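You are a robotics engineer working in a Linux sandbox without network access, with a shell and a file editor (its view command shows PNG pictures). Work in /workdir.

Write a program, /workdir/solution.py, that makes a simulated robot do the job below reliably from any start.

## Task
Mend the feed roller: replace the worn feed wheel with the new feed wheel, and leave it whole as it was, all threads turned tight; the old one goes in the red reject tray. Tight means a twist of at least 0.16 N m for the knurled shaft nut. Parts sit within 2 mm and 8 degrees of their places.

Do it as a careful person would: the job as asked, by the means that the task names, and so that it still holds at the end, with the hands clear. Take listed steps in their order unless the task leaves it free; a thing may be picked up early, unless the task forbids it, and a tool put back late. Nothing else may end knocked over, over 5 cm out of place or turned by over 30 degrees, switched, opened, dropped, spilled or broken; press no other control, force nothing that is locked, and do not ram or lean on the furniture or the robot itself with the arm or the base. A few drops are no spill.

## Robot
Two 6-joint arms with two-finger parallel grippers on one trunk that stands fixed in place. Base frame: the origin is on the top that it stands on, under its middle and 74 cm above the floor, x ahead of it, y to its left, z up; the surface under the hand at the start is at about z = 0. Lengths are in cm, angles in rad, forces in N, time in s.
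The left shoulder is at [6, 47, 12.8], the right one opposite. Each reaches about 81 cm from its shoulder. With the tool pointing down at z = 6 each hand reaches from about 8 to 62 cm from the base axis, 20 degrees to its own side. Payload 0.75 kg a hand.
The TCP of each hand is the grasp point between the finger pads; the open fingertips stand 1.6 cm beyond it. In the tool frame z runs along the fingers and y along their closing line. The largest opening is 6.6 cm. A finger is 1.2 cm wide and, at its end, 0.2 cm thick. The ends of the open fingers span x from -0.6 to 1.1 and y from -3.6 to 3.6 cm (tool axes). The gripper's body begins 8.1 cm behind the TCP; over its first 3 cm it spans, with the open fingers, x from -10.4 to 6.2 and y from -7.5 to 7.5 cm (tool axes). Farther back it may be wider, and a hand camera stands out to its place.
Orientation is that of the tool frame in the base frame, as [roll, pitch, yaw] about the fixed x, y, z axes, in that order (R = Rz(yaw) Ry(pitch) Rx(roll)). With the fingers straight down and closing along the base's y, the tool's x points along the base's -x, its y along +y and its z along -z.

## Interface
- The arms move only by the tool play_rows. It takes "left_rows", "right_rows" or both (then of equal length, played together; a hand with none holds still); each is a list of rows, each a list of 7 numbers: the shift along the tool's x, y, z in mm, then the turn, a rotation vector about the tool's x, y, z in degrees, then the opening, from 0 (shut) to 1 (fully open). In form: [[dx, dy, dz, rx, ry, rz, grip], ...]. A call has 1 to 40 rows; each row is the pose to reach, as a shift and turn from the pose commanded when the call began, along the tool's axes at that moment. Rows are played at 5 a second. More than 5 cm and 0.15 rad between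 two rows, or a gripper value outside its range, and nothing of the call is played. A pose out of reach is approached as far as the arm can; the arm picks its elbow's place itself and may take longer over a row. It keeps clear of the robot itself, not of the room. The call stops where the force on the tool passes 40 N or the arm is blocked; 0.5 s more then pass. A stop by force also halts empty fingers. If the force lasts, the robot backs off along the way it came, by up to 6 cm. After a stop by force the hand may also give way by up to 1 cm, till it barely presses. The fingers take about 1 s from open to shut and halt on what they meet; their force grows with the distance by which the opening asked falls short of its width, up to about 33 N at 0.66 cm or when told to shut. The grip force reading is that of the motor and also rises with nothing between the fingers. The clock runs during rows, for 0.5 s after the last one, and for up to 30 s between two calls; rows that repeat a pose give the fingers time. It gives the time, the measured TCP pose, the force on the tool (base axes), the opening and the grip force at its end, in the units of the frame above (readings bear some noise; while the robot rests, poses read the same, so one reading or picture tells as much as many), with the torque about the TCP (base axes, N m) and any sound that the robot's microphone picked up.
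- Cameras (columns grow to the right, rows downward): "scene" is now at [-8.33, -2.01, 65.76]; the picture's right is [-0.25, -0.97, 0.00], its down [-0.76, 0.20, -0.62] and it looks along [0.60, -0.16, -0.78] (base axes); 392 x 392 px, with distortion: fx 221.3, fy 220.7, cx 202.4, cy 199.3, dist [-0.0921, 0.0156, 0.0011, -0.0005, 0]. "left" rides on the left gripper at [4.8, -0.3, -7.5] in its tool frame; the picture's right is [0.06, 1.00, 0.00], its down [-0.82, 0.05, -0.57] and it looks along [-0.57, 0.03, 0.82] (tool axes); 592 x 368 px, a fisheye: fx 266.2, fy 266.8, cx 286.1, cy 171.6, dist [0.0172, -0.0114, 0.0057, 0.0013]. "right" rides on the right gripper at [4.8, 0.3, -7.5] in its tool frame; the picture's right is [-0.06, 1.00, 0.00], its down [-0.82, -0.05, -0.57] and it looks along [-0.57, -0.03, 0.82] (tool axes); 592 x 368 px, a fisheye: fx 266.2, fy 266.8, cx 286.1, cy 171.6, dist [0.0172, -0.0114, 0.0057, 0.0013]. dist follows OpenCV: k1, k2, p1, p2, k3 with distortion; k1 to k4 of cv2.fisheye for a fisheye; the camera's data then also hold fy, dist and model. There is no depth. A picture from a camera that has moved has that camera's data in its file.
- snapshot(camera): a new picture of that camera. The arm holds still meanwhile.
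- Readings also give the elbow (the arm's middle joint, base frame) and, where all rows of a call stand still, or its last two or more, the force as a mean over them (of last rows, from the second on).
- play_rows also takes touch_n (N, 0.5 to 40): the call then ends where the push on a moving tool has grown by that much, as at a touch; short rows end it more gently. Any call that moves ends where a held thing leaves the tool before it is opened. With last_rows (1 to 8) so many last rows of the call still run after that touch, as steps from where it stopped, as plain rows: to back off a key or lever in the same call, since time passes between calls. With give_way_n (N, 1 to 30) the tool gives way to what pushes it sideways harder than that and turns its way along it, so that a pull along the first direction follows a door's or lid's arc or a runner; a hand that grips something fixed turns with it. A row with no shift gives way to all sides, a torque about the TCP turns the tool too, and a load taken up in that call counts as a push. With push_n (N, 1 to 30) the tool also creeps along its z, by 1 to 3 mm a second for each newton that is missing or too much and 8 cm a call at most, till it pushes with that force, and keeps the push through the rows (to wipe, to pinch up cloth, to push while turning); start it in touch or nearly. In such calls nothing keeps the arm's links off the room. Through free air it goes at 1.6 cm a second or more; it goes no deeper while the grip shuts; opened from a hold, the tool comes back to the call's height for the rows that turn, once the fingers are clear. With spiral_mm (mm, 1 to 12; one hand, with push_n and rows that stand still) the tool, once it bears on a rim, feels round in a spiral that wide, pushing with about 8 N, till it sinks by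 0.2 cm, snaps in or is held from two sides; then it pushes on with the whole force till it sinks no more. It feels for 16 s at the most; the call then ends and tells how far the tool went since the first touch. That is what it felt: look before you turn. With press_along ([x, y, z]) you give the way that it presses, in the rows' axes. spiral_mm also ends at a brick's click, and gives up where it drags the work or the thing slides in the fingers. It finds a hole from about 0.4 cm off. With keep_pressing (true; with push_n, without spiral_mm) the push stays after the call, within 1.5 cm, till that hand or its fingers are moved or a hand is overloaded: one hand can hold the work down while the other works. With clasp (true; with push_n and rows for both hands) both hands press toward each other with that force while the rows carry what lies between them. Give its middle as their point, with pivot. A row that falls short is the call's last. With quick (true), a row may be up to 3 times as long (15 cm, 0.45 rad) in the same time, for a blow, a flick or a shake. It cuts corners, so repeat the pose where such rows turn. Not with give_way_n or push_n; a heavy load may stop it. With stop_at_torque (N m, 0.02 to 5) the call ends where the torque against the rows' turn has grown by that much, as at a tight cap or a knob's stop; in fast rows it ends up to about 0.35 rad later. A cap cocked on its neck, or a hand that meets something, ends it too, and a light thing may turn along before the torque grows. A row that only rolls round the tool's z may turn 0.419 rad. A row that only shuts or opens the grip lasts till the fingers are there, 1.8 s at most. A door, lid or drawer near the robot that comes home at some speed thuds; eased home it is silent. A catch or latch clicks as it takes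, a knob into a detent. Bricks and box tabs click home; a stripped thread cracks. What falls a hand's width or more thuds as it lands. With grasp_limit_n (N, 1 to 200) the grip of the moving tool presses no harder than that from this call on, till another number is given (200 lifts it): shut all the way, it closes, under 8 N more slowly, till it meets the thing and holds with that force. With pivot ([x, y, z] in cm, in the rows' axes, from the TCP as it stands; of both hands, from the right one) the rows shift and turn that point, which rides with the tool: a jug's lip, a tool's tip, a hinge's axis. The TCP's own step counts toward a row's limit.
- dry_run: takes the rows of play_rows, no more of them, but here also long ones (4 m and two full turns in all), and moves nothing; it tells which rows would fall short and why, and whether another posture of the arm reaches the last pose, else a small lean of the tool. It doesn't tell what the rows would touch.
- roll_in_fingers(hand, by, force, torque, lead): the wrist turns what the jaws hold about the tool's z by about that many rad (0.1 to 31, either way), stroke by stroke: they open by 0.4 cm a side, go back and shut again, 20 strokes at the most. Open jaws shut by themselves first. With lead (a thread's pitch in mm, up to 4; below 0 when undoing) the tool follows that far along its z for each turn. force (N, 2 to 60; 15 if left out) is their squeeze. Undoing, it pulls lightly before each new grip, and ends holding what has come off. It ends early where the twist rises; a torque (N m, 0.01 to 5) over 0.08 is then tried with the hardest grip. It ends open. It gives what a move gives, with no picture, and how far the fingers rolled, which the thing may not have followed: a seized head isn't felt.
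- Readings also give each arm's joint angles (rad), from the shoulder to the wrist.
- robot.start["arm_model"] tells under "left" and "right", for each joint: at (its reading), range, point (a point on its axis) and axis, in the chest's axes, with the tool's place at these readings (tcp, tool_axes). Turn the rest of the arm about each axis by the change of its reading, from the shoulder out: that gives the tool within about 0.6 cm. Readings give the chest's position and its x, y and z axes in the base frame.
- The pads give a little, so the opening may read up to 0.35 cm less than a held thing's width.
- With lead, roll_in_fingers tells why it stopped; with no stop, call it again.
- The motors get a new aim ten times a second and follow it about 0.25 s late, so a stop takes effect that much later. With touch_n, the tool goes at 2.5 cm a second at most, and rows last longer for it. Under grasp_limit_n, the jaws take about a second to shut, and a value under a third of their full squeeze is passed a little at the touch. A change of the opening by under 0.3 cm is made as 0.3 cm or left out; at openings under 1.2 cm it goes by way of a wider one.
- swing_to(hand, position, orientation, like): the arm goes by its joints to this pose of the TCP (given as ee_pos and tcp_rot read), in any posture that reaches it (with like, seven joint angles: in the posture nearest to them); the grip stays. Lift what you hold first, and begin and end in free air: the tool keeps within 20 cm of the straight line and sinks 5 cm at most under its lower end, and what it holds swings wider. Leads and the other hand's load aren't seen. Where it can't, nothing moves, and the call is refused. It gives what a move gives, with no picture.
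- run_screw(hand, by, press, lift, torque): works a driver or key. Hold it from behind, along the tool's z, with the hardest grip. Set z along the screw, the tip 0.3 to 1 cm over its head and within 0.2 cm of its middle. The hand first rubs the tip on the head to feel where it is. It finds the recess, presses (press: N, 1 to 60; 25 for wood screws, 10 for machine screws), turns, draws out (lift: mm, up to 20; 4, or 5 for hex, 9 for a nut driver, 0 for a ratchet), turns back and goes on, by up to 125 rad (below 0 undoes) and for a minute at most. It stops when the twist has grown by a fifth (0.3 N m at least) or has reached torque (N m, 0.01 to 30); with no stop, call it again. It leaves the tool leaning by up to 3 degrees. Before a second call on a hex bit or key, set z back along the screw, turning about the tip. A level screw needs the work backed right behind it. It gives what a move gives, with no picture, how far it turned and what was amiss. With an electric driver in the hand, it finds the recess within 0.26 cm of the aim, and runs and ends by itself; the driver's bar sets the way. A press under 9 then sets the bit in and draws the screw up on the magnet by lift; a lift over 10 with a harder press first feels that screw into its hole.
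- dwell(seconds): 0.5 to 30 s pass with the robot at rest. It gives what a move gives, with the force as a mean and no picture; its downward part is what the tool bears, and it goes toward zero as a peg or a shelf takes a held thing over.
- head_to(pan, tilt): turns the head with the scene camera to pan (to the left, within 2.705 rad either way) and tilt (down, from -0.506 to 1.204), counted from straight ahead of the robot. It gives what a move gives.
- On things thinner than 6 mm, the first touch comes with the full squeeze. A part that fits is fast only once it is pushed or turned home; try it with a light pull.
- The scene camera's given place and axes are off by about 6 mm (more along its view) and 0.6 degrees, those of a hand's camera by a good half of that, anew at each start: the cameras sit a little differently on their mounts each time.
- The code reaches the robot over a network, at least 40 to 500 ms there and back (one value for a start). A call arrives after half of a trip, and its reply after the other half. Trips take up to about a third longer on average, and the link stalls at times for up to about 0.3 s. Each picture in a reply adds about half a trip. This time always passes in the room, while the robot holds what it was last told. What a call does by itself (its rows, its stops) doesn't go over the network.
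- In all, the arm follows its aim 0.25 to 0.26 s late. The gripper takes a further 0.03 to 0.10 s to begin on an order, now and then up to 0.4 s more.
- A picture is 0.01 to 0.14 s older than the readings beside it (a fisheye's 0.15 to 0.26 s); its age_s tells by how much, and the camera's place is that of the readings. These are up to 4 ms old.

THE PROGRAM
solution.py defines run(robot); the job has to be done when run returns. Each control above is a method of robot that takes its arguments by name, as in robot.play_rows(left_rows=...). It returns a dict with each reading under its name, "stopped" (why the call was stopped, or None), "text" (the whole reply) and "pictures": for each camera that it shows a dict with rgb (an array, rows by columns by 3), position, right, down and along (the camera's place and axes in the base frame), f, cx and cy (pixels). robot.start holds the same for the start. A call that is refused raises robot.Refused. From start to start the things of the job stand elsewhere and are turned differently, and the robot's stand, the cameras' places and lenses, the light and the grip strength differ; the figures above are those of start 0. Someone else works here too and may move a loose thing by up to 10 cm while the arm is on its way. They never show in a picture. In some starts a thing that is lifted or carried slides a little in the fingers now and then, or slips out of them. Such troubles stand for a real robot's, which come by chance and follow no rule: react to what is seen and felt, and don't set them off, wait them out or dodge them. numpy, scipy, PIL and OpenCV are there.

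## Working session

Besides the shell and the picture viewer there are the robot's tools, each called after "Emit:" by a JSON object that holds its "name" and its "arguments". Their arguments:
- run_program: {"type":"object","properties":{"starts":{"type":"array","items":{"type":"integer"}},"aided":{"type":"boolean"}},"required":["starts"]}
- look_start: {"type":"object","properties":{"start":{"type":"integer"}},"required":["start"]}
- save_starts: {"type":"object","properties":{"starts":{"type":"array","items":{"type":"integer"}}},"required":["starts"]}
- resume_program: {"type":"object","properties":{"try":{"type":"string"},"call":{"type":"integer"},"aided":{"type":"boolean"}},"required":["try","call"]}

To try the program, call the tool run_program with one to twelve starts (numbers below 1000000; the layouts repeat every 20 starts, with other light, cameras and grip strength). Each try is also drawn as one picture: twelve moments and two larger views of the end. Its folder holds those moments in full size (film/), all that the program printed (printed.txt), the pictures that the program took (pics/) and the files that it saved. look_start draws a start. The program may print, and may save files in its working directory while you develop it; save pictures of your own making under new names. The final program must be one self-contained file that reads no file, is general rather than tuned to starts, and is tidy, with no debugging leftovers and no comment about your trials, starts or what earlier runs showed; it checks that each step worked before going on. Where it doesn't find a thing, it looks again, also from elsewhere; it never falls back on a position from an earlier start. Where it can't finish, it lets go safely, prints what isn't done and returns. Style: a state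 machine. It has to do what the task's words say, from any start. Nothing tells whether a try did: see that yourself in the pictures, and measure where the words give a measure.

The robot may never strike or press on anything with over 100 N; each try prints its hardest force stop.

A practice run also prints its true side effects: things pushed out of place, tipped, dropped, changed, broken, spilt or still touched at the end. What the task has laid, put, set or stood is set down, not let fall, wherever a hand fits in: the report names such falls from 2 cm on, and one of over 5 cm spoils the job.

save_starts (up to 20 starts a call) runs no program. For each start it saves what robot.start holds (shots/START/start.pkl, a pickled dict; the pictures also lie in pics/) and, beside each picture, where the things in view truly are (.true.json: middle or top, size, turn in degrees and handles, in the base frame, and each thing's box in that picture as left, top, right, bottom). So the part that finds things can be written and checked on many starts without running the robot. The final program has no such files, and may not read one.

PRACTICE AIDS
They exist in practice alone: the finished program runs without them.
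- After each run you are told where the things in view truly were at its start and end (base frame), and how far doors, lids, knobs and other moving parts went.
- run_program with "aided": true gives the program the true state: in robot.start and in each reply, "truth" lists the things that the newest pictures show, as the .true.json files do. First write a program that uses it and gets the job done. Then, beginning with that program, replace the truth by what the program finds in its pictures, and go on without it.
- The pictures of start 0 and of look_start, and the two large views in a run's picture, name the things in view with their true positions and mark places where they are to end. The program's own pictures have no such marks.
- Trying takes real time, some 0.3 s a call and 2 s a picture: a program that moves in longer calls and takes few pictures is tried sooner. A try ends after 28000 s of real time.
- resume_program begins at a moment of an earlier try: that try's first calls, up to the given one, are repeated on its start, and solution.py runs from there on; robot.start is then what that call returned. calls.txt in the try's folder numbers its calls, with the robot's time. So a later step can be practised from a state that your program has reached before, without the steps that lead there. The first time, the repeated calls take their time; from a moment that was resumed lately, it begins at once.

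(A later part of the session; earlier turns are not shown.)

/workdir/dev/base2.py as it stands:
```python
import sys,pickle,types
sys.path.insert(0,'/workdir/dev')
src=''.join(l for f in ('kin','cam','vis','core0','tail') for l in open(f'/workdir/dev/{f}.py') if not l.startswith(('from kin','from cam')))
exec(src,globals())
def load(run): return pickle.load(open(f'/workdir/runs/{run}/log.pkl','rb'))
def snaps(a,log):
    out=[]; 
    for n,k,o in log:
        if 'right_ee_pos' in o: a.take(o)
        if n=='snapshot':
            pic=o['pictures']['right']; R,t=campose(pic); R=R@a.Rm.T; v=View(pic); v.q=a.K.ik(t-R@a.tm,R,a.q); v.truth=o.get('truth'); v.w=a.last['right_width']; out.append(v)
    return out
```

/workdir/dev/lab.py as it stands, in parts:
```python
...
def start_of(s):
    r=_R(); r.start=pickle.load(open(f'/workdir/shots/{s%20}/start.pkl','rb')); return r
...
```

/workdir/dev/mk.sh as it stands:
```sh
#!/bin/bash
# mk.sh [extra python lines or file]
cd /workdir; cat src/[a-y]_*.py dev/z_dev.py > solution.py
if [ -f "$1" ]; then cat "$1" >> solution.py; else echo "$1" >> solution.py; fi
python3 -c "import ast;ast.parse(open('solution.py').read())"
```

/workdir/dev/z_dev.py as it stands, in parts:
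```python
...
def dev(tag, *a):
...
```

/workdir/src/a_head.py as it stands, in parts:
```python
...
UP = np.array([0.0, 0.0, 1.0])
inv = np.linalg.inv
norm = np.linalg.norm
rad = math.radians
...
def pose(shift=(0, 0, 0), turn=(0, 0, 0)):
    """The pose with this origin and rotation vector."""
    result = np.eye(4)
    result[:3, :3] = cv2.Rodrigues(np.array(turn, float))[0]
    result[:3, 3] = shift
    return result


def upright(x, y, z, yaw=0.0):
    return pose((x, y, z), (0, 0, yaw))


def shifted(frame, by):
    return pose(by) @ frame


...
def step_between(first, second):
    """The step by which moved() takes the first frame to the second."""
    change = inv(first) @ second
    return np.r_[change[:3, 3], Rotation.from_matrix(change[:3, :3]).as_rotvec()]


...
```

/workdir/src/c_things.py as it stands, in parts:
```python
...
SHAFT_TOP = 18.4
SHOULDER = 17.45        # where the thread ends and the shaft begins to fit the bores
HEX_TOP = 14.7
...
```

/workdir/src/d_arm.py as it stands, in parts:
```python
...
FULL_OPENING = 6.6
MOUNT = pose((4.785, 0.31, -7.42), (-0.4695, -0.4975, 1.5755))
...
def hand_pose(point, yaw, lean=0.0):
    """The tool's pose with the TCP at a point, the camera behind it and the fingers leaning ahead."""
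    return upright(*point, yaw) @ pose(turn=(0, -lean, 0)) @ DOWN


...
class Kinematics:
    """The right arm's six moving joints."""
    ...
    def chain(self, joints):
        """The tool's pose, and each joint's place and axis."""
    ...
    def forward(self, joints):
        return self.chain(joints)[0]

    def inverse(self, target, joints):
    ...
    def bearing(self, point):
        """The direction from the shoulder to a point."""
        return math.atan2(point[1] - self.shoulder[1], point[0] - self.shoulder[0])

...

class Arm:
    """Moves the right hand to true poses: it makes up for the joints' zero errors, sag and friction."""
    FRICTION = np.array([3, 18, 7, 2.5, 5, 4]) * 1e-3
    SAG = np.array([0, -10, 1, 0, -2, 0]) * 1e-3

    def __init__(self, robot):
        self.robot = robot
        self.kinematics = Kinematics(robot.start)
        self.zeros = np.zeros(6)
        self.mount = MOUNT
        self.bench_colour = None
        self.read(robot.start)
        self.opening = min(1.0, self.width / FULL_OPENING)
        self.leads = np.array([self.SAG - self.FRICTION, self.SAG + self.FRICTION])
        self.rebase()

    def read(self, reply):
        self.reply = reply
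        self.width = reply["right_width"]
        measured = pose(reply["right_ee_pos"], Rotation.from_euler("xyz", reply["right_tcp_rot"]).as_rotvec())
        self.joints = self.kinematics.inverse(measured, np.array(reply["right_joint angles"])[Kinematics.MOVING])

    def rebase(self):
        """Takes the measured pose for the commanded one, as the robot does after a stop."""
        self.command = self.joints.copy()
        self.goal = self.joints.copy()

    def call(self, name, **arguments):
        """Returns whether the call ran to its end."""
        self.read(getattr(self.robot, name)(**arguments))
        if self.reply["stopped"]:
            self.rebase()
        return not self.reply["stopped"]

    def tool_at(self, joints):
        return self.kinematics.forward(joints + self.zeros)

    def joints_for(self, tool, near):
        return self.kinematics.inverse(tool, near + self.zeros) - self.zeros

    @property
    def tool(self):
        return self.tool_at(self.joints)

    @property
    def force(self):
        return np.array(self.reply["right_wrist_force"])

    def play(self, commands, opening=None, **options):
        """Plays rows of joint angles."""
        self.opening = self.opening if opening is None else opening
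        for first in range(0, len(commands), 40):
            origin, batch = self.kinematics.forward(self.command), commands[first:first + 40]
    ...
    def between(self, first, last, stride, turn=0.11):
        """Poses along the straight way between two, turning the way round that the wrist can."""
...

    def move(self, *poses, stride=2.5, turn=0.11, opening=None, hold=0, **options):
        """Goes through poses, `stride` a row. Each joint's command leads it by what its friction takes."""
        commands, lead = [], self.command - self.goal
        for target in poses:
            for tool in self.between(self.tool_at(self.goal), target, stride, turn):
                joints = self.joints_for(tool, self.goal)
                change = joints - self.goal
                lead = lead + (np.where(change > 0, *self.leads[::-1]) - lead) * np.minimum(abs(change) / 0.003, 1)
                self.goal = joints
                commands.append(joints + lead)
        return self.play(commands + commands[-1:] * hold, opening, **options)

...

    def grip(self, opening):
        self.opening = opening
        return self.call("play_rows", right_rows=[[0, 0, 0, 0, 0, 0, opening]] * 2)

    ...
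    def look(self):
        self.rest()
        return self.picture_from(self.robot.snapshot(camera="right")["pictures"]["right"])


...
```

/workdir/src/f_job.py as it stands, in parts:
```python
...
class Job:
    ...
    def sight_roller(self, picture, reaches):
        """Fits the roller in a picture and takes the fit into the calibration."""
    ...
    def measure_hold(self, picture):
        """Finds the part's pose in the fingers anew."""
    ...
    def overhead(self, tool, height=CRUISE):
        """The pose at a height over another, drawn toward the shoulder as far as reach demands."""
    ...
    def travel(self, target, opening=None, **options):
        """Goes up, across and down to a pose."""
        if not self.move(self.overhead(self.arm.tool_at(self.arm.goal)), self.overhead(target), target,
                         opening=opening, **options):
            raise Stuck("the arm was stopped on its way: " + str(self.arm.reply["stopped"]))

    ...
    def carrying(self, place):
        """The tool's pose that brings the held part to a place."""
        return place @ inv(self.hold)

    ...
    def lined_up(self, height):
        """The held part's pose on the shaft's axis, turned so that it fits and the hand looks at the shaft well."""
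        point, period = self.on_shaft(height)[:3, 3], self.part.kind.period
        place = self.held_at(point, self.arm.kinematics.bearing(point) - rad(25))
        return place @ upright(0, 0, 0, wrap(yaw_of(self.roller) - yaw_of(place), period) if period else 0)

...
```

```bash
cd /workdir; cat > dev/leads.py <<'E'
exec(open('/workdir/dev/lab.py').read())
def collect(run):
    L,D=pickle.load(open(f'/workdir/runs/{run}/log.pkl','rb')); r=start_of(int(run.split('start')[1]))
    if L[0][1]=='start': r.start=L[0][3]
    arm=Arm(r); K=arm.kinematics; out=[]
    for i,(n,name,k,o,ex) in enumerate(L):
        if name!='play_rows' or not ex or o['stopped'] or len(k['right_rows'])<3: continue
        rows=np.array(k['right_rows']); arm.read(o); q=arm.joints
        P=[pose(r[:3]/10,np.radians(r[3:6])) for r in rows]; O=K.forward(ex['command'])@inv(P[-1])
        d=[ex['command']-K.inverse(O@p,ex['command']) for p in P[-3:-1]]
        nxt=L[i+1] if i+1<len(L) else None; q2=None
        if nxt and nxt[1]=='dwell': arm.read(nxt[3]); q2=arm.joints
        out.append(dict(n=n,q=q,q2=q2,cmd=ex['command'],d2=d[0],d1=d[1],held=ex['hold'] is not None,state=ex['state'],z=K.forward(q)[2,3],F=o['right_wrist_force']))
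    return K,out
def feats(K,q):
    T,P,A=K.chain(q); g=-UP
    tq=lambda pt:np.cross(pt-P,g)
    f=[(A*tq(P[4])).sum(1)*(np.arange(6)<4)/30]+[(A*np.cross(T[:3,i],g)).sum(1) for i in range(3)]+[(A*tq(P[2])).sum(1)*(np.arange(6)<2)/30]
    return np.array(f).T
if __name__=='__main__':
  for run in sys.argv[1:]:
    K,R=collect(run); print(run,len(R))
    for j in range(6):
        X=[];y=[];ns=[]
        for r in R:
            if abs(r['d1'][j])>0.003 and abs(r['d2'][j])>0.006 and r['d1'][j]*r['d2'][j]>0 and not (r['state']=='UNSCREW' and r['held']):
                f=feats(K,r['q'])[j]; s=np.sign(r['d1'][j]); X.append([1,s,*f,s*abs(f[0]),r['d1'][j]*10]); y.append(1e3*(r['cmd']-r['q'])[j]); ns.append(r['n'])
        X=np.array(X);y=np.array(y); w=np.ones(len(y))
        for _ in range(8):
            c=np.linalg.solve(X.T@(X*w[:,None])+0.01*np.eye(X.shape[1]),X.T@(w*y)); e=y-X@c; w=1/(1+(e/2.5)**2)
        e0=y-X[:,:2]@np.linalg.lstsq(X[:,:2],y,rcond=None)[0]
        print(j,len(y),'1,s,wrist,x,y,z,elbow,s|w|,v',c.round(1),'mad',np.median(abs(e)).round(1),'rms',e.std().round(1),'plain',e0.std().round(1))
E
python3 dev/leads.py 015_start0 016_start0 016_start1
```

```text
015_start0 41Traceback (most recent call last):
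  File "/workdir/dev/leads.py", line 30, in <module>
    c=np.linalg.solve(X.T@(X*w[:,None])+0.01*np.eye(X.shape[1]),X.T@(w*y)); e=y-X@c; w=1/(1+(e/2.5)**2)
                                                    ~~~~~~~^^^
IndexError: tuple index out of range
```

```bash
cd /workdir; sed -i 's/        X=np.array(X);y=np.array(y)/        if len(y)<8: continue\n        X=np.array(X);y=np.array(y)/' dev/leads.py; python3 dev/leads.py 015_start0 016_start0 016_start1
```

```text
015_start0 41
1 8 1,s,wrist,x,y,z,elbow,s|w|,v [ 17.8  19.6 -10.7   8.3  -7.8   3.  -22.9   0.6   9.9] mad 0.9 rms 1.6 plain 4.6
2 11 1,s,wrist,x,y,z,elbow,s|w|,v [ 4.  -3.   2.5 -1.3  3.4 -1.   0.   1.8 11.2] mad 1.8 rms 7.7 plain 9.3
4 11 1,s,wrist,x,y,z,elbow,s|w|,v [-10.8  -7.9   0.   -1.   -1.8   2.9   0.    0.    9.2] mad 1.8 rms 9.9 plain 9.9
5 8 1,s,wrist,x,y,z,elbow,s|w|,v [ 3.2  3.2  0.   0.5 -0.5 -0.   0.   0.   1.5] mad 1.0 rms 2.7 plain 3.2
016_start0 68
1 35 1,s,wrist,x,y,z,elbow,s|w|,v [ 13.1  35.4  -9.5  -0.3  -9.    5.6 -15.8 -10.3 -14.5] mad 2.6 rms 6.2 plain 10.7
2 41 1,s,wrist,x,y,z,elbow,s|w|,v [-4.4  7.2 -0.1 -2.7  3.7 20.5  0.  -1.8 11.6] mad 4.9 rms 11.4 plain 11.8
4 43 1,s,wrist,x,y,z,elbow,s|w|,v [-2.2  7.4  0.   8.1 -4.3  9.5  0.   0.  -0.3] mad 8.5 rms 11.1 plain 12.0
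5 9 1,s,wrist,x,y,z,elbow,s|w|,v [ 2.   2.4  0.   1.7  7.7 -0.   0.   0.   1.9] mad 0.6 rms 1.5 plain 3.5
016_start1 63
1 33 1,s,wrist,x,y,z,elbow,s|w|,v [ 22.4   9.  -19.    2.5  -0.9  -5.4  -8.1   7.    5.1] mad 1.8 rms 4.9 plain 8.0
2 36 1,s,wrist,x,y,z,elbow,s|w|,v [-14.5   5.5  11.3  -3.1   1.1  17.4   0.    0.6   4.5] mad 3.5 rms 7.2 plain 8.1
4 38 1,s,wrist,x,y,z,elbow,s|w|,v [ -2.    3.2   0.    1.9  -3.8 -18.9   0.    0.    0.6] mad 4.5 rms 6.8 plain 7.0
5 11 1,s,wrist,x,y,z,elbow,s|w|,v [-13.2   2.6   0.   -3.1 -36.6   0.    0.    0.    6.9] mad 1.1 rms 2.7 plain 5.7
```

```bash
cd /workdir; cat > /tmp/x.py <<'E'
def EXPERIMENT(job):
    arm=job.arm; rng=np.random.default_rng(1); K=arm.kinematics
    def anchor(tool):
        q=arm.joints_for(tool,arm.joints); T=K.forward(q); like=np.zeros(7); like[K.MOVING]=q
        arm.call('swing_to',hand='right',position=T[:3,3].tolist(),orientation=Rotation.from_matrix(T[:3,:3]).as_euler('xyz').tolist(),like=like.tolist())
        arm.command=q.copy(); arm.goal=q.copy(); print('anchor',arm.reply['time'],1e3*(q-arm.joints),arm.reply['text'][:200])
    anchor(hand_pose((28,-25,32),0.8))
    for k in range(22):
        if k%2: p=np.array([rng.uniform(30,44),rng.uniform(-25,-8),rng.uniform(25,27)])
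        else: p=np.array([rng.uniform(16,24),rng.uniform(-30,-8),rng.uniform(6,16)])
        T=hand_pose(p,K.bearing(p)+rng.uniform(-2,2)*(k%2)+rng.uniform(-.5,.5))
        arm.move(job.overhead(arm.tool_at(arm.goal),27),job.overhead(T,27),T)
        for m in range(3):
            d=rng.choice([-1,1],6)*np.array([.02,.03,.03,.02,.03,.03]); n=[3,6,10][m]
            c=arm.command.copy(); arm.goal=arm.goal+d; arm.play([c+d*(i+1)/n*(1 if 1 else 0)+np.sign(d)*arm.FRICTION*min(1,(i+1)/2)*1.5 for i in range(n)])
            if m==2: arm.call('dwell',seconds=1.0)
            arm.goal=arm.command.copy()
E
dev/mk.sh /tmp/x.py
```

```text
(no output)
```

Emit:
{"name": "run_program", "arguments": {"starts": [0,20,40,60], "aided": true}}

```text
start 0: the program ran to its end; ended at 262 s after 111 calls; force stops 0; side effects: none; picture: runs/017_start0/film.png
truly, at the start (base frame, cm): feed wheel middle [39.6, -14.5, 5.6], turned -90.0 degrees; wheel spacer middle [39.6, -14.5, 7.6], turned -90.0 degrees; feed wheel middle [31.3, -21.6, 1.2], turned 110.0 degrees; wheel spacer middle [39.6, -14.5, 11.6], turned -90.0 degrees; feed wheel middle [39.6, -14.5, 13.6], turned -90.0 degrees; ball bearing middle [39.6, -14.5, 15.4], turned -90.0 degrees; chain sprocket middle [39.6, -14.5, 16.8], turned -90.0 degrees; knurled shaft nut middle [39.6, -14.5, 18.3], turned -90.0 degrees; worn feed wheel middle [39.6, -14.5, 9.6], turned -90.0 degrees; red reject tray top [50.6, -0.5, 0.4], turned -90.0 degrees; rail thumb nut middle [28.6, 41.5, 2.7], turned -90.0 degrees; terminal rail middle [34.1, 39.0, 3.1], turned -90.0 degrees; rail thumb nut middle [28.6, 36.5, 2.7], turned -90.0 degrees; housing end plate middle [40.6, 39.0, 3.4], turned -90.0 degrees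; cable grommet middle [23.9, 34.0, 2.7], turned -90.0 degrees; housing parts board middle [35.1, 39.0, 1.3], turned -90.0 degrees
truly, at the end (base frame, cm): feed wheel middle [39.6, -14.5, 5.6], turned -90.0 degrees; wheel spacer middle [39.6, -14.5, 7.6], turned -90.0 degrees; feed wheel middle [31.3, -21.6, 1.2], turned 110.0 degrees; wheel spacer middle [39.6, -14.5, 11.6], turned -90.0 degrees; feed wheel middle [39.6, -14.5, 13.6], turned -90.0 degrees; ball bearing middle [39.6, -14.5, 15.4], turned -90.0 degrees; chain sprocket middle [39.6, -14.5, 16.8], turned -90.0 degrees; knurled shaft nut middle [39.6, -14.5, 18.3], turned -90.0 degrees; worn feed wheel middle [39.6, -14.5, 9.6], turned -90.0 degrees; red reject tray top [50.6, -0.5, 0.4], turned -90.0 degrees; reject tray middle [50.6, -0.5, 1.5], turned -90.0 degrees; housing rear flange middle [40.1, 17.5, 1.7], turned to -0.0 degrees (shut 0.0, open 110.0); rail thumb nut middle [28.6, 41.5, 2.7], turned -90.0 degrees; housing blank middle [33.1, 17.5, 1.9], turned -90.0 degrees; terminal rail middle [34.1, 39.0, 3.1], turned -90.0 degrees; rail thumb nut middle [28.6, 36.5, 2.7], turned -90.0 degrees
truly, parts that move: housing front flange turns from 0 (shut) to 110 (open) degrees: -0 at the start, -0 to -0 on the way, -0 at the end; housing rear flange turns from 0 (shut) to 110 (open) degrees: -0 at the start, -0 to -0 on the way, -0 at the end
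anchor 1.7 [ -1.67 -35.14   5.95  -0.2   -8.82  -4.14] time: 1.7
left_ee_pos: [30.06, 47.01, 33.84]
left_tcp_rot: [-3.141, -0.005, 3.138]
left_wrist_force: [-1.0, 0.1, -1.1]
left_moment: [0.01, -0.08, 0.03]
left_width: 6.59
left_finger_force: 0.0
left_joi

start 20: the program ran to its end; ended at 289 s after 111 calls; force stops 0; side effects: none; picture: runs/017_start20/film.png
truly, at the start (base frame, cm): feed wheel middle [39.6, -14.5, 5.6], turned -90.0 degrees; wheel spacer middle [39.6, -14.5, 7.6], turned -90.0 degrees; feed wheel middle [31.3, -21.6, 1.2], turned 110.0 degrees; wheel spacer middle [39.6, -14.5, 11.6], turned -90.0 degrees; feed wheel middle [39.6, -14.5, 13.6], turned -90.0 degrees; ball bearing middle [39.6, -14.5, 15.4], turned -90.0 degrees; chain sprocket middle [39.6, -14.5, 16.8], turned -90.0 degrees; knurled shaft nut middle [39.6, -14.5, 18.3], turned -90.0 degrees; worn feed wheel middle [39.6, -14.5, 9.6], turned -90.0 degrees; red reject tray top [50.6, -0.5, 0.4], turned -90.0 degrees; rail thumb nut middle [28.6, 41.5, 2.7], turned -90.0 degrees; terminal rail middle [34.1, 39.0, 3.1], turned -90.0 degrees; rail thumb nut middle [28.6, 36.5, 2.7], turned -90.0 degrees; housing end plate middle [40.6, 39.0, 3.4], turned -90.0 degrees; cable grommet middle [23.9, 34.0, 2.7], turned -90.0 degrees; housing parts board middle [35.1, 39.0, 1.3], turned -90.0 degrees
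truly, at the end (base frame, cm): feed wheel middle [39.6, -14.5, 5.6], turned -90.0 degrees; wheel spacer middle [39.6, -14.5, 7.6], turned -90.0 degrees; feed wheel middle [31.3, -21.6, 1.2], turned 110.0 degrees; wheel spacer middle [39.6, -14.5, 11.6], turned -90.0 degrees; feed wheel middle [39.6, -14.5, 13.6], turned -90.0 degrees; ball bearing middle [39.6, -14.5, 15.4], turned -90.0 degrees; chain sprocket middle [39.6, -14.5, 16.8], turned -90.0 degrees; knurled shaft nut middle [39.6, -14.5, 18.3], turned -90.0 degrees; worn feed wheel middle [39.6, -14.5, 9.6], turned -90.0 degrees; red reject tray top [50.6, -0.5, 0.4], turned -90.0 degrees; reject tray middle [50.6, -0.5, 1.5], turned -90.0 degrees; housing rear flange middle [40.1, 17.5, 1.7], turned to -0.0 degrees (shut 0.0, open 110.0); housing blank middle [33.1, 17.5, 1.9], turned -90.0 degrees; rail thumb nut middle [28.6, 41.5, 2.7], turned -90.0 degrees; terminal rail middle [34.1, 39.0, 3.1], turned -90.0 degrees; rail thumb nut middle [28.6, 36.5, 2.7], turned -90.0 degrees
truly, parts that move: housing front flange turns from 0 (shut) to 110 (open) degrees: -0 at the start, -0 to -0 on the way, -0 at the end; housing rear flange turns from 0 (shut) to 110 (open) degrees: -0 at the start, -0 to -0 on the way, -0 at the end
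anchor 1.7 [  4.01 -10.46   2.63  -0.27  -6.17  -3.47] time: 1.7
left_ee_pos: [30.08, 47.02, 33.86]
left_tcp_rot: [3.14, -0.003, 3.138]
left_wrist_force: [0.0, 0.0, 0.3]
left_moment: [-0.04, 0.03, 0.02]
left_width: 6.61
left_finger_force: 0.0
left_joint a

start 40: the program ran to its end; ended at 277 s after 111 calls; force stops 0; side effects: none; picture: runs/017_start40/film.png
truly, at the start (base frame, cm): feed wheel middle [39.6, -14.5, 5.6], turned -90.0 degrees; wheel spacer middle [39.6, -14.5, 7.6], turned -90.0 degrees; feed wheel middle [31.3, -21.6, 1.2], turned 110.0 degrees; wheel spacer middle [39.6, -14.5, 11.6], turned -90.0 degrees; feed wheel middle [39.6, -14.5, 13.6], turned -90.0 degrees; ball bearing middle [39.6, -14.5, 15.4], turned -90.0 degrees; chain sprocket middle [39.6, -14.5, 16.8], turned -90.0 degrees; knurled shaft nut middle [39.6, -14.5, 18.3], turned -90.0 degrees; worn feed wheel middle [39.6, -14.5, 9.6], turned -90.0 degrees; red reject tray top [50.6, -0.5, 0.4], turned -90.0 degrees; rail thumb nut middle [28.6, 41.5, 2.7], turned -90.0 degrees; terminal rail middle [34.1, 39.0, 3.1], turned -90.0 degrees; rail thumb nut middle [28.6, 36.5, 2.7], turned -90.0 degrees; housing end plate middle [40.6, 39.0, 3.4], turned -90.0 degrees; cable grommet middle [23.9, 34.0, 2.7], turned -90.0 degrees; housing parts board middle [35.1, 39.0, 1.3], turned -90.0 degrees
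truly, at the end (base frame, cm): feed wheel middle [39.6, -14.5, 5.6], turned -90.0 degrees; wheel spacer middle [39.6, -14.5, 7.6], turned -90.0 degrees; feed wheel middle [31.3, -21.6, 1.2], turned 110.0 degrees; wheel spacer middle [39.6, -14.5, 11.6], turned -90.0 degrees; feed wheel middle [39.6, -14.5, 13.6], turned -90.0 degrees; ball bearing middle [39.6, -14.5, 15.4], turned -90.0 degrees; chain sprocket middle [39.6, -14.5, 16.8], turned -90.0 degrees; knurled shaft nut middle [39.6, -14.5, 18.3], turned -90.0 degrees; worn feed wheel middle [39.6, -14.5, 9.6], turned -90.0 degrees; red reject tray top [50.6, -0.5, 0.4], turned -90.0 degrees; reject tray middle [50.6, -0.5, 1.5], turned -90.0 degrees; housing rear flange middle [40.1, 17.5, 1.7], turned to -0.0 degrees (shut 0.0, open 110.0); rail thumb nut middle [28.6, 41.5, 2.7], turned -90.0 degrees; housing blank middle [33.1, 17.5, 1.9], turned -90.0 degrees; terminal rail middle [34.1, 39.0, 3.1], turned -90.0 degrees; rail thumb nut middle [28.6, 36.5, 2.7], turned -90.0 degrees
truly, parts that move: housing front flange turns from 0 (shut) to 110 (open) degrees: -0 at the start, -0 to -0 on the way, -0 at the end; housing rear flange turns from 0 (shut) to 110 (open) degrees: -0 at the start, -0 to -0 on the way, -0 at the end
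anchor 1.8 [ -3.85 -31.93   2.14   0.83  -3.21  -8.02] time: 1.8
left_ee_pos: [30.07, 47.0, 33.81]
left_tcp_rot: [-3.141, -0.005, 3.138]
left_wrist_force: [-0.5, 1.3, 1.4]
left_moment: [-0.05, 0.02, -0.04]
left_width: 6.6
left_finger_force: 0.0
left_joint

start 60: the program ran to its end; ended at 299 s after 111 calls; force stops 0; side effects: none; picture: runs/017_start60/film.png
truly, at the start (base frame, cm): feed wheel middle [39.6, -14.5, 5.6], turned -90.0 degrees; wheel spacer middle [39.6, -14.5, 7.6], turned -90.0 degrees; feed wheel middle [31.3, -21.6, 1.2], turned 110.0 degrees; wheel spacer middle [39.6, -14.5, 11.6], turned -90.0 degrees; feed wheel middle [39.6, -14.5, 13.6], turned -90.0 degrees; ball bearing middle [39.6, -14.5, 15.4], turned -90.0 degrees; chain sprocket middle [39.6, -14.5, 16.8], turned -90.0 degrees; knurled shaft nut middle [39.6, -14.5, 18.3], turned -90.0 degrees; worn feed wheel middle [39.6, -14.5, 9.6], turned -90.0 degrees; red reject tray top [50.6, -0.5, 0.4], turned -90.0 degrees; rail thumb nut middle [28.6, 41.5, 2.7], turned -90.0 degrees; terminal rail middle [34.1, 39.0, 3.1], turned -90.0 degrees; rail thumb nut middle [28.6, 36.5, 2.7], turned -90.0 degrees; housing end plate middle [40.6, 39.0, 3.4], turned -90.0 degrees; cable grommet middle [23.9, 34.0, 2.7], turned -90.0 degrees; housing parts board middle [35.1, 39.0, 1.3], turned -90.0 degrees
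truly, at the end (base frame, cm): feed wheel middle [39.6, -14.5, 5.6], turned -90.0 degrees; wheel spacer middle [39.6, -14.5, 7.6], turned -90.0 degrees; feed wheel middle [31.3, -21.6, 1.2], turned 110.0 degrees; wheel spacer middle [39.6, -14.5, 11.6], turned -90.0 degrees; feed wheel middle [39.6, -14.5, 13.6], turned -90.0 degrees; ball bearing middle [39.6, -14.5, 15.4], turned -90.0 degrees; chain sprocket middle [39.6, -14.5, 16.8], turned -90.0 degrees; knurled shaft nut middle [39.6, -14.5, 18.3], turned -90.0 degrees; worn feed wheel middle [39.6, -14.5, 9.6], turned -90.0 degrees; red reject tray top [50.6, -0.5, 0.4], turned -90.0 degrees; reject tray middle [50.6, -0.5, 1.5], turned -90.0 degrees; housing rear flange middle [40.1, 17.5, 1.7], turned to -0.0 degrees (shut 0.0, open 110.0); housing blank middle [33.1, 17.5, 1.9], turned -90.0 degrees; rail thumb nut middle [28.6, 41.5, 2.7], turned -90.0 degrees; terminal rail middle [34.1, 39.0, 3.1], turned -90.0 degrees; rail thumb nut middle [28.6, 36.5, 2.7], turned -90.0 degrees
truly, parts that move: housing front flange turns from 0 (shut) to 110 (open) degrees: -0 at the start, -0 to -0 on the way, -0 at the end; housing rear flange turns from 0 (shut) to 110 (open) degrees: -0 at the start, -0 to -0 on the way, -0 at the end
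anchor 1.9 [ -4.24 -32.03   3.32   1.85  -2.28  -8.11] time: 1.9
left_ee_pos: [30.08, 47.01, 33.87]
left_tcp_rot: [3.14, -0.005, 3.138]
left_wrist_force: [0.5, -0.8, 1.3]
left_moment: [-0.05, -0.01, -0.04]
left_width: 6.6
left_finger_force: 0.0
left_joint
```

```bash
cd /workdir; sed -i 's/for p in P\[-3:-1\]\]/for p in P[-3:-1]]/; s/abs(r\[.d1.\]\[j\])>0.003 and abs(r\[.d2.\]\[j\])>0.006/abs(r["d1"][j])>0.0015 and abs(r["d2"][j])>0.003 and norm(r["d1"])<0.03/' dev/leads.py; python3 dev/leads.py 017_start0 017_start20 017_start40 017_start60
```

```text
017_start0 88
0 66 1,s,wrist,x,y,z,elbow,s|w|,v [-0.6  2.8  0.   0.   0.   0.   0.   0.   4.1] mad 1.2 rms 1.8 plain 1.8
1 66 1,s,wrist,x,y,z,elbow,s|w|,v [  1.9  10.6 -12.    1.   -0.1   1.7 -10.    6.7   2.3] mad 1.1 rms 2.4 plain 5.9
2 66 1,s,wrist,x,y,z,elbow,s|w|,v [ -8.9  15.6   1.7  -1.5  -0.9   5.    0.  -10.7  25.8] mad 1.8 rms 3.7 plain 4.0
3 66 1,s,wrist,x,y,z,elbow,s|w|,v [ -0.2   3.    0.    0.4  -0.  -12.2   0.   -0.   -8.7] mad 1.8 rms 2.3 plain 2.4
4 66 1,s,wrist,x,y,z,elbow,s|w|,v [ 0.1  3.3  0.   1.6 -1.  -0.6  0.   0.  13.8] mad 1.9 rms 3.5 plain 3.6
5 66 1,s,wrist,x,y,z,elbow,s|w|,v [-0.9  2.4  0.  10.5  1.6 -0.   0.   0.  12.3] mad 1.7 rms 2.8 plain 3.0
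017_start20 88
0 66 1,s,wrist,x,y,z,elbow,s|w|,v [ 0.   3.1  0.   0.   0.   0.   0.   0.  12.9] mad 1.3 rms 2.2 plain 2.2
1 66 1,s,wrist,x,y,z,elbow,s|w|,v [  3.    5.7 -14.7   1.   -1.2  -3.3  -2.4   9.9   5.3] mad 1.6 rms 2.7 plain 5.4
2 66 1,s,wrist,x,y,z,elbow,s|w|,v [-2.9  7.9 -7.9 -3.9  1.3  5.9  0.  -1.6  7.8] mad 1.7 rms 3.9 plain 4.2
3 66 1,s,wrist,x,y,z,elbow,s|w|,v [ 1.9  3.1 -0.   2.5  2.4 -7.8  0.  -0.  -5. ] mad 1.7 rms 2.6 plain 2.6
4 66 1,s,wrist,x,y,z,elbow,s|w|,v [ 4.5  2.5  0.   5.7 -2.7 -4.6  0.   0.  17.2] mad 2.0 rms 3.4 plain 3.8
5 66 1,s,wrist,x,y,z,elbow,s|w|,v [-0.3  2.3  0.   4.4  6.7 -0.   0.   0.  10.2] mad 1.7 rms 2.8 plain 2.8
017_start40 88
0 66 1,s,wrist,x,y,z,elbow,s|w|,v [-0.3  3.2  0.   0.   0.   0.   0.   0.  -8.4] mad 1.2 rms 1.6 plain 1.6
1 66 1,s,wrist,x,y,z,elbow,s|w|,v [  2.7   8.2 -15.   -0.1  -0.3  -3.1  -4.1   7.2   8.3] mad 1.5 rms 2.7 plain 5.6
2 66 1,s,wrist,x,y,z,elbow,s|w|,v [-3.5  2.4 -4.4 -0.8  0.3 -2.2  0.   4.3  3.3] mad 1.5 rms 5.1 plain 5.1
3 66 1,s,wrist,x,y,z,elbow,s|w|,v [ 0.1  2.5 -0.   1.4 -0.1 -0.6  0.  -0.   4.8] mad 1.5 rms 2.2 plain 2.3
4 66 1,s,wrist,x,y,z,elbow,s|w|,v [-2.3  2.9  0.  -2.   0.1 -3.5  0.   0.  11.3] mad 1.9 rms 3.9 plain 3.9
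5 66 1,s,wrist,x,y,z,elbow,s|w|,v [-0.   3.6  0.   4.3 -7.8 -0.   0.   0.  -4.1] mad 1.9 rms 2.9 plain 2.9
017_start60 88
0 66 1,s,wrist,x,y,z,elbow,s|w|,v [-0.6  3.4  0.   0.   0.   0.   0.   0.  -4.4] mad 1.3 rms 1.9 plain 1.9
1 66 1,s,wrist,x,y,z,elbow,s|w|,v [ -8.5   8.5  -7.9  -2.6   0.7  -0.8  -7.8   8.4 -10.4] mad 1.6 rms 3.1 plain 4.4
2 66 1,s,wrist,x,y,z,elbow,s|w|,v [ 12.6   8.4 -18.3   1.5  -1.8   0.3   0.   -2.5  13.7] mad 2.7 rms 5.5 plain 5.5
3 66 1,s,wrist,x,y,z,elbow,s|w|,v [ 0.4  3.5 -0.   0.5  0.6 -3.2  0.  -0.  -6.7] mad 1.8 rms 2.4 plain 2.5
4 66 1,s,wrist,x,y,z,elbow,s|w|,v [-1.6  3.2  0.  -0.1  0.7 -2.2  0.   0.   6.5] mad 2.1 rms 4.1 plain 3.9
5 66 1,s,wrist,x,y,z,elbow,s|w|,v [-1.1  2.8  0.  -5.5  2.9  0.   0.   0.   7.4] mad 1.8 rms 3.1 plain 3.1
```

```bash
cd /workdir; cat > /tmp/t.py <<'E'
__name__='x'; exec(open('/workdir/dev/leads.py').read())
I=lambda v:' '.join(f'{x:5.1f}' for x in 1e3*v)
K,R=collect('017_start20')
E=[]
for r in R:
    if norm(r['d1'])<0.03 and (abs(r['d1'])>0.0015).all():
        s=np.sign(r['d1']); f=feats(K,r['q']); fr=np.array([3,8+8*f[1,0]*np.sign(f[1,0]),6,3,3,3])*1e-3
        e=r['cmd']-r['q']-s*fr; E.append(e)
        if len(E)<25: print(r['n'],'v',I(r['d1']),'| res',I(e),'|',I(r['q2']-r['q']) if r['q2'] is not None else '')
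E=np.array(E); print(np.corrcoef(E.T).round(2)); print([np.corrcoef(E[1:,j],E[:-1,j])[0,1].round(2) for j in range(6)])
L,D=pickle.load(open('runs/017_start20/log.pkl','rb'))
for n,name,k,o,ex in L[3:8]: print(o['right_joint angles'],o['right_ee_pos'],o['right_tcp_rot'])
E
python3 /tmp/t.py
```

```text
3 v   6.7 -10.0 -10.0   6.7 -10.0 -10.0 | res   1.4 -17.4  -8.5  -2.0  -4.9  -2.7 | 
4 v   3.3   5.0  -5.0  -3.3   5.0   5.0 | res   0.3 -21.2  -8.2   1.7   0.7  -3.2 | 
5 v   2.0   3.0   3.0  -2.0  -3.0   3.0 | res  -0.2 -18.2  -6.5  -1.7   3.2  -1.0 |   0.8   0.3   2.5  -0.0  -2.8   0.9
8 v   6.7 -10.0 -10.0   6.7 -10.0 -10.0 | res   1.9 -20.8  -8.7  -3.2   1.1  -2.7 | 
9 v  -3.3  -5.0  -5.0   3.3   5.0   5.0 | res  -0.7 -24.4  -1.8  -1.1  -6.8   1.0 | 
10 v  -2.0   3.0  -3.0   2.0   3.0  -3.0 | res   1.1 -19.7  -5.6  -1.0  -0.1   3.5 |   0.0   1.0  -2.8   0.0   1.7   0.1
13 v  -6.7  10.0 -10.0   6.7  10.0  10.0 | res  -1.6 -21.2  -6.0   0.8   2.4  -4.3 | 
14 v  -3.3  -5.0   5.0   3.3   5.0  -5.0 | res  -2.0 -20.7  -4.6   0.8   1.7  -0.8 | 
15 v  -2.0  -3.0  -3.0   2.0   3.0   3.0 | res  -1.0 -18.0  -7.0   1.9  -1.9  -1.1 |  -2.7  -2.3  -0.8   2.4  -0.8  -0.4
18 v   6.7  10.0 -10.0  -6.7  10.0  10.0 | res   2.2 -16.7 -13.6  -2.7   4.2   4.1 | 
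19 v  -3.3   5.0   5.0   3.3   5.0  -5.0 | res   0.9 -18.9 -11.6  -4.1   4.4   0.6 | 
20 v   2.0   3.0  -3.0  -2.0  -3.0  -3.0 | res   0.2 -21.3 -10.4   0.8  -1.3   3.1 |   1.0   1.9  -3.4  -2.0   0.3  -0.5
23 v   6.7 -10.0  10.0   6.7 -10.0  10.0 | res   0.5 -18.5  -6.6  -2.6  -0.5  -1.3 | 
24 v  -3.3   5.0   5.0  -3.3  -5.0  -5.0 | res   1.6 -16.0 -11.0  -3.2   3.4   0.1 | 
25 v   2.0   3.0   3.0   2.0   3.0   3.0 | res   0.2 -16.5  -6.8  -2.5   0.3  -0.5 |   0.0   1.8   1.1   0.1   1.2  -0.1
28 v   6.7 -10.0 -10.0   6.7 -10.0  10.0 | res   1.1 -23.0  -1.7  -2.3  -5.2  -0.3 | 
29 v   3.3   5.0  -5.0   3.3  -5.0   5.0 | res   0.6 -24.0  -1.1   0.4  -7.3   1.5 | 
30 v  -2.0  -3.0   3.0   2.0   3.0  -3.0 | res  -1.1 -18.3  -4.7   2.5  -1.5  -3.0 |  -0.5  -1.4   1.8   0.0  -0.4  -0.5
33 v   6.7 -10.0 -10.0   6.7  10.0 -10.0 | res   1.2 -11.5  -4.5  -0.9  -3.8   3.2 | 
34 v   3.3  -5.0   5.0  -3.3   5.0  -5.0 | res   3.2  -5.7  -4.9  -0.5  -3.2   4.9 | 
35 v   2.0  -3.0   3.0  -2.0  -3.0   3.0 | res   4.0  -6.1  -3.5  -3.5  -4.0   3.9 |   0.2  -0.9   1.3  -0.0  -0.4   0.2
38 v  -6.7  10.0 -10.0   6.7 -10.0 -10.0 | res  -3.4 -17.2 -17.5   1.2   4.9  -3.1 | 
39 v   3.3   5.0   5.0  -3.3   5.0   5.0 | res   0.6 -25.1  -8.1   1.7   0.6  -1.3 | 
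40 v  -2.0  -3.0  -3.0  -2.0  -3.0  -3.0 | res  -1.8 -22.5  -3.7   2.8   1.4  -2.6 |  -1.0  -1.4   0.2   0.2  -0.8  -0.9
[[ 1.    0.21  0.05 -0.63 -0.15  0.69]
 [ 0.21  1.   -0.14 -0.36  0.03  0.28]
 [ 0.05 -0.14  1.    0.02 -0.74  0.17]
 [-0.63 -0.36  0.02  1.    0.11 -0.52]
 [-0.15  0.03 -0.74  0.11  1.   -0.24]
 [ 0.69  0.28  0.17 -0.52 -0.24  1.  ]]
[np.float64(-0.17), np.float64(0.33), np.float64(-0.17), np.float64(-0.27), np.float64(0.13), np.float64(-0.03)]
[1.237, 0.243, 0.0, 1.74, 0.024, 1.091, 0.159] [19.28, -7.34, 8.5] [3.11, 0.063, -2.076]
[1.264, 0.267, 0.0, 1.698, 0.002, 1.117, 0.192] [18.83, -6.48, 8.67] [3.129, 0.058, -2.071]
[1.288, 0.321, 0.0, 1.726, -0.019, 1.082, 0.225] [18.02, -6.75, 5.67] [-3.128, 0.016, -2.07]
[1.29, 0.321, 0.0, 1.728, -0.019, 1.082, 0.225] [17.98, -6.77, 5.59] [-3.128, 0.016, -2.07]
[0.81, 0.197, 0.0, 1.253, 0.002, 1.709, 0.682] [34.34, -17.17, 24.73] [-3.133, -0.014, -3.014]
```

```bash
cd /workdir; cat > /tmp/t.py <<'E'
__name__='x'; exec(open('/workdir/dev/leads.py').read())
for j in range(6):
  X=[];y=[];g=[]
  for i,run in enumerate(['017_start0','017_start20','017_start40','017_start60']):
    K,R=collect(run)
    for r in R:
        if norm(r['d1'])<0.03 and (abs(r['d1'])>0.0015).all():
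            s=np.sign(r['d1'][j]); f=feats(K,r['q']); w=abs(f[1,0])*30; X.append([1,s]+([w,s*w] if j==1 else [])); y.append(1e3*(r['cmd']-r['q'])[j]); g.append(i)
  X,y,g=map(np.array,(X,y,g)); c=np.linalg.lstsq(X,y,rcond=None)[0]; e=y-X@c
  print(j,c.round(2),'rms',e.std().round(1),[ (round(float(e[g==i].mean()),1),round(float((e*X[:,1])[g==i].mean()),1)) for i in range(4)], (X[:,2].min(),X[:,2].max()) if j==1 else '')
E
python3 /tmp/t.py
```

```text
0 [-0.38  3.18] rms 1.9 [(-0.3, -0.0), (0.6, 0.1), (0.2, -0.2), (-0.4, 0.2)] 
1 [ 4.04  7.61 -0.57  0.28] rms 2.9 [(-0.1, 0.5), (0.1, 0.5), (0.2, -0.6), (-0.3, -0.4)] (np.float64(21.256306013674998), np.float64(53.25432717295452))
2 [-6.99  6.39] rms 4.8 [(0.9, 0.2), (0.1, -0.1), (-0.3, -0.5), (-0.6, 0.4)] 
3 [-0.35  3.  ] rms 2.4 [(0.0, -0.2), (-0.4, -0.1), (0.1, -0.0), (0.3, 0.3)] 
4 [-0.65  3.44] rms 3.9 [(-0.7, 0.6), (-0.3, -0.2), (0.7, 0.2), (0.3, -0.6)] 
5 [-0.55  3.28] rms 3.0 [(-0.4, -0.0), (0.8, -0.1), (0.2, 0.0), (-0.5, 0.1)] 
```

```bash
cd /workdir; python3 - <<'E'
s=open('src/d_arm.py').read()
a=s.index('class Arm:'); b=s.index('    def call(self, name')
s=s[:a]+'''class Arm:
    """Moves the right hand to true poses: it makes up for the joints' zero errors, sag and friction."""

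    def __init__(self, robot):
        self.robot = robot
        self.kinematics = Kinematics(robot.start)
        self.zeros = np.zeros(6)
        self.mount = MOUNT
        self.bench_colour = None
        self.read(robot.start)
        self.opening = min(1.0, self.width / FULL_OPENING)
        self.rebase()

    def read(self, reply):
        self.reply = reply
        self.width = reply["right_width"]
        measured = pose(reply["right_ee_pos"], Rotation.from_euler("xyz", reply["right_tcp_rot"]).as_rotvec())
        self.joints = self.kinematics.inverse(measured, np.array(reply["right_joint angles"])[Kinematics.MOVING])

    def lead(self, joints, ways):
        """How far a command has to lead the joints to move them these ways (-1 to 1; 0 holds them)."""
        lever = norm((self.kinematics.chain(joints)[1][4] - self.kinematics.shoulder)[:2])
        sag = np.array([0, 4 - 0.57 * lever, -7, 0, 0, 0])
        friction = np.array([3.2, 7.6 + 0.28 * lever, 6.4, 3, 3.4, 3.3])
        return 1e-3 * (sag + ways * friction)

    def rebase(self):
        """After a stop the robot commands a pose of its own choice, near the measured one."""
        self.goal, self.ways, self.anchored = self.joints, np.zeros(6), False
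        self.command = self.joints + 0.6 * self.lead(self.joints, self.ways)

    def anchor(self):
        """Makes the commanded pose known again, by a swing to where the hand is. It needs free air."""
        if self.anchored:
            return
        command, like = self.goal + self.lead(self.goal, self.ways), np.zeros(7)
        tool, like[Kinematics.MOVING] = self.kinematics.forward(command), command
        try:
            self.anchored = self.call("swing_to", hand="right", position=tool[:3, 3].tolist(), like=like.tolist(),
                                      orientation=Rotation.from_matrix(tool[:3, :3]).as_euler("xyz").tolist())
        except self.robot.Refused:
            return
        self.command = command if self.anchored else self.command

'''+s[b:]
a=s.index('    def move(self, *poses'); b=s.index('    def grip(self')
s=s[:a]+'''    def move(self, *poses, stride=2.5, turn=0.11, opening=None, **options):
        """Goes through poses, `stride` a row. Each joint's command leads it by what its friction takes."""
        commands = [self.command]
        for target in poses:
            for tool in self.between(self.tool_at(self.goal), target, stride, turn):
                joints = self.joints_for(tool, self.goal)
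                change, self.goal = joints - self.goal, joints
                self.ways = self.ways + (np.sign(change) - self.ways) * np.minimum(abs(change) / 0.003, 1)
                command = joints + self.lead(joints, self.ways)
                step = step_between(self.kinematics.forward(commands[-1]), self.kinematics.forward(command))
                pieces = math.ceil(max(norm(step[:3]) / 4.5, norm(step[3:]) / 0.135, 1))
                commands += list(np.linspace(commands[-1], command, pieces + 1)[1:])
        return self.play(commands[1:], opening, **options)

    def settle(self, tolerance=0.1, tries=5):
        """Brings the free hand onto its goal: it nudges the joints that are astray and holds the others."""
        for _ in range(tries):
            error = step_between(self.tool, self.tool_at(self.goal))
            if norm(error[:2]) < tolerance and abs(error[2]) < 1.5 * tolerance and norm(error[3:]) < 0.012:
                return
            short = self.goal - self.joints
            astray = abs(short) > tolerance * np.array([0.012, 0.025, 0.025, 0.025, 0.025, 0.05])
            self.ways = np.sign(short) * astray
            aim = np.where(astray, self.goal, self.joints)
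            if not self.play([aim + self.lead(aim, share * self.ways) for share in (0.7, 1.0)]):
                return

'''+s[b:]
open('src/d_arm.py','w').write(s)
s=open('src/f_job.py').read()
s=s.replace('''        if not self.move(self.overhead(self.arm.tool_at(self.arm.goal)), self.overhead(target), target,
                         opening=opening, **options):
''','''        rise = self.overhead(self.arm.tool_at(self.arm.goal))
        if not self.arm.anchored and self.move(rise):
            self.arm.anchor()
        if not self.move(rise, self.overhead(target), target, opening=opening, **options):
''')
open('src/f_job.py','w').write(s)
E
cat > /tmp/x.py <<'E'
RESUME=('016_start0',203)
def EXPERIMENT(job):
    arm=job.arm; arm.rebase(); part=job.part; kind=part.kind
    job.travel(job.carrying(job.lined_up(SHAFT_TOP + 1.5 + kind.half)))
    p=job.look(); job.measure_hold(p); job.sight_roller(p,(4,3,2))
    place=job.lined_up(0)
    at=lambda h,dx=0,dy=0,yaw=0: job.carrying(shifted(place,np.array([dx,dy,h]))@upright(0,0,0,rad(yaw)))
    job.move(at(SHAFT_TOP + 0.7 + kind.half), at(SHOULDER + 0.5 + kind.half), stride=0.4); dev('over')
    for dx,dy in ((0,0),(0.2,0),(0.3,0),(0,0.2),(0,-0.3)):
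        job.move(at(SHOULDER + 0.3 + kind.half,dx,dy),stride=0.3); arm.settle(0.07); dev('set',dx,dy)
        job.move(at(SHOULDER - 0.6 + kind.half,dx,dy),stride=0.2); dev('  in')
    job.move(at(SHOULDER + 0.3 + kind.half),stride=0.3); arm.settle(0.07)
    job.move(at(HEX_TOP + 0.4 + kind.half),stride=0.3); dev('above hex')
    for dx,dy,yaw in ((0,0,0),(0.15,0,0),(0,0.15,0),(0,0,4),(0,0,7),(0,0,-10),(0,0,15)):
        job.move(at(HEX_TOP + 0.4 + kind.half),stride=0.3); job.move(at(HEX_TOP + 0.3 + kind.half,dx,dy,yaw),stride=0.3); dev('set',dx,dy,yaw)
        job.move(at(HEX_TOP - 0.7 + kind.half,dx,dy,yaw),stride=0.2); dev('  in')
E
sed -i 's/{(r\[.stopped.\] or ..)\[:60\]}/{"STOP" if r["stopped"] else ""}/' dev/z_dev.py; grep -n "STOP\"" dev/z_dev.py | head -2; dev/mk.sh /tmp/x.py
```

```text
26:            s = f"part {rel[:3,3]} yaw {math.degrees(yaw_of(rel)):.1f} F {r['right_wrist_force']} Mz {r['right_moment'][2]} w {r['right_width']} {"STOP" if r["stopped"] else ""} {r.get('sound','')} " + _truth(job, job.part.kind, W)
```

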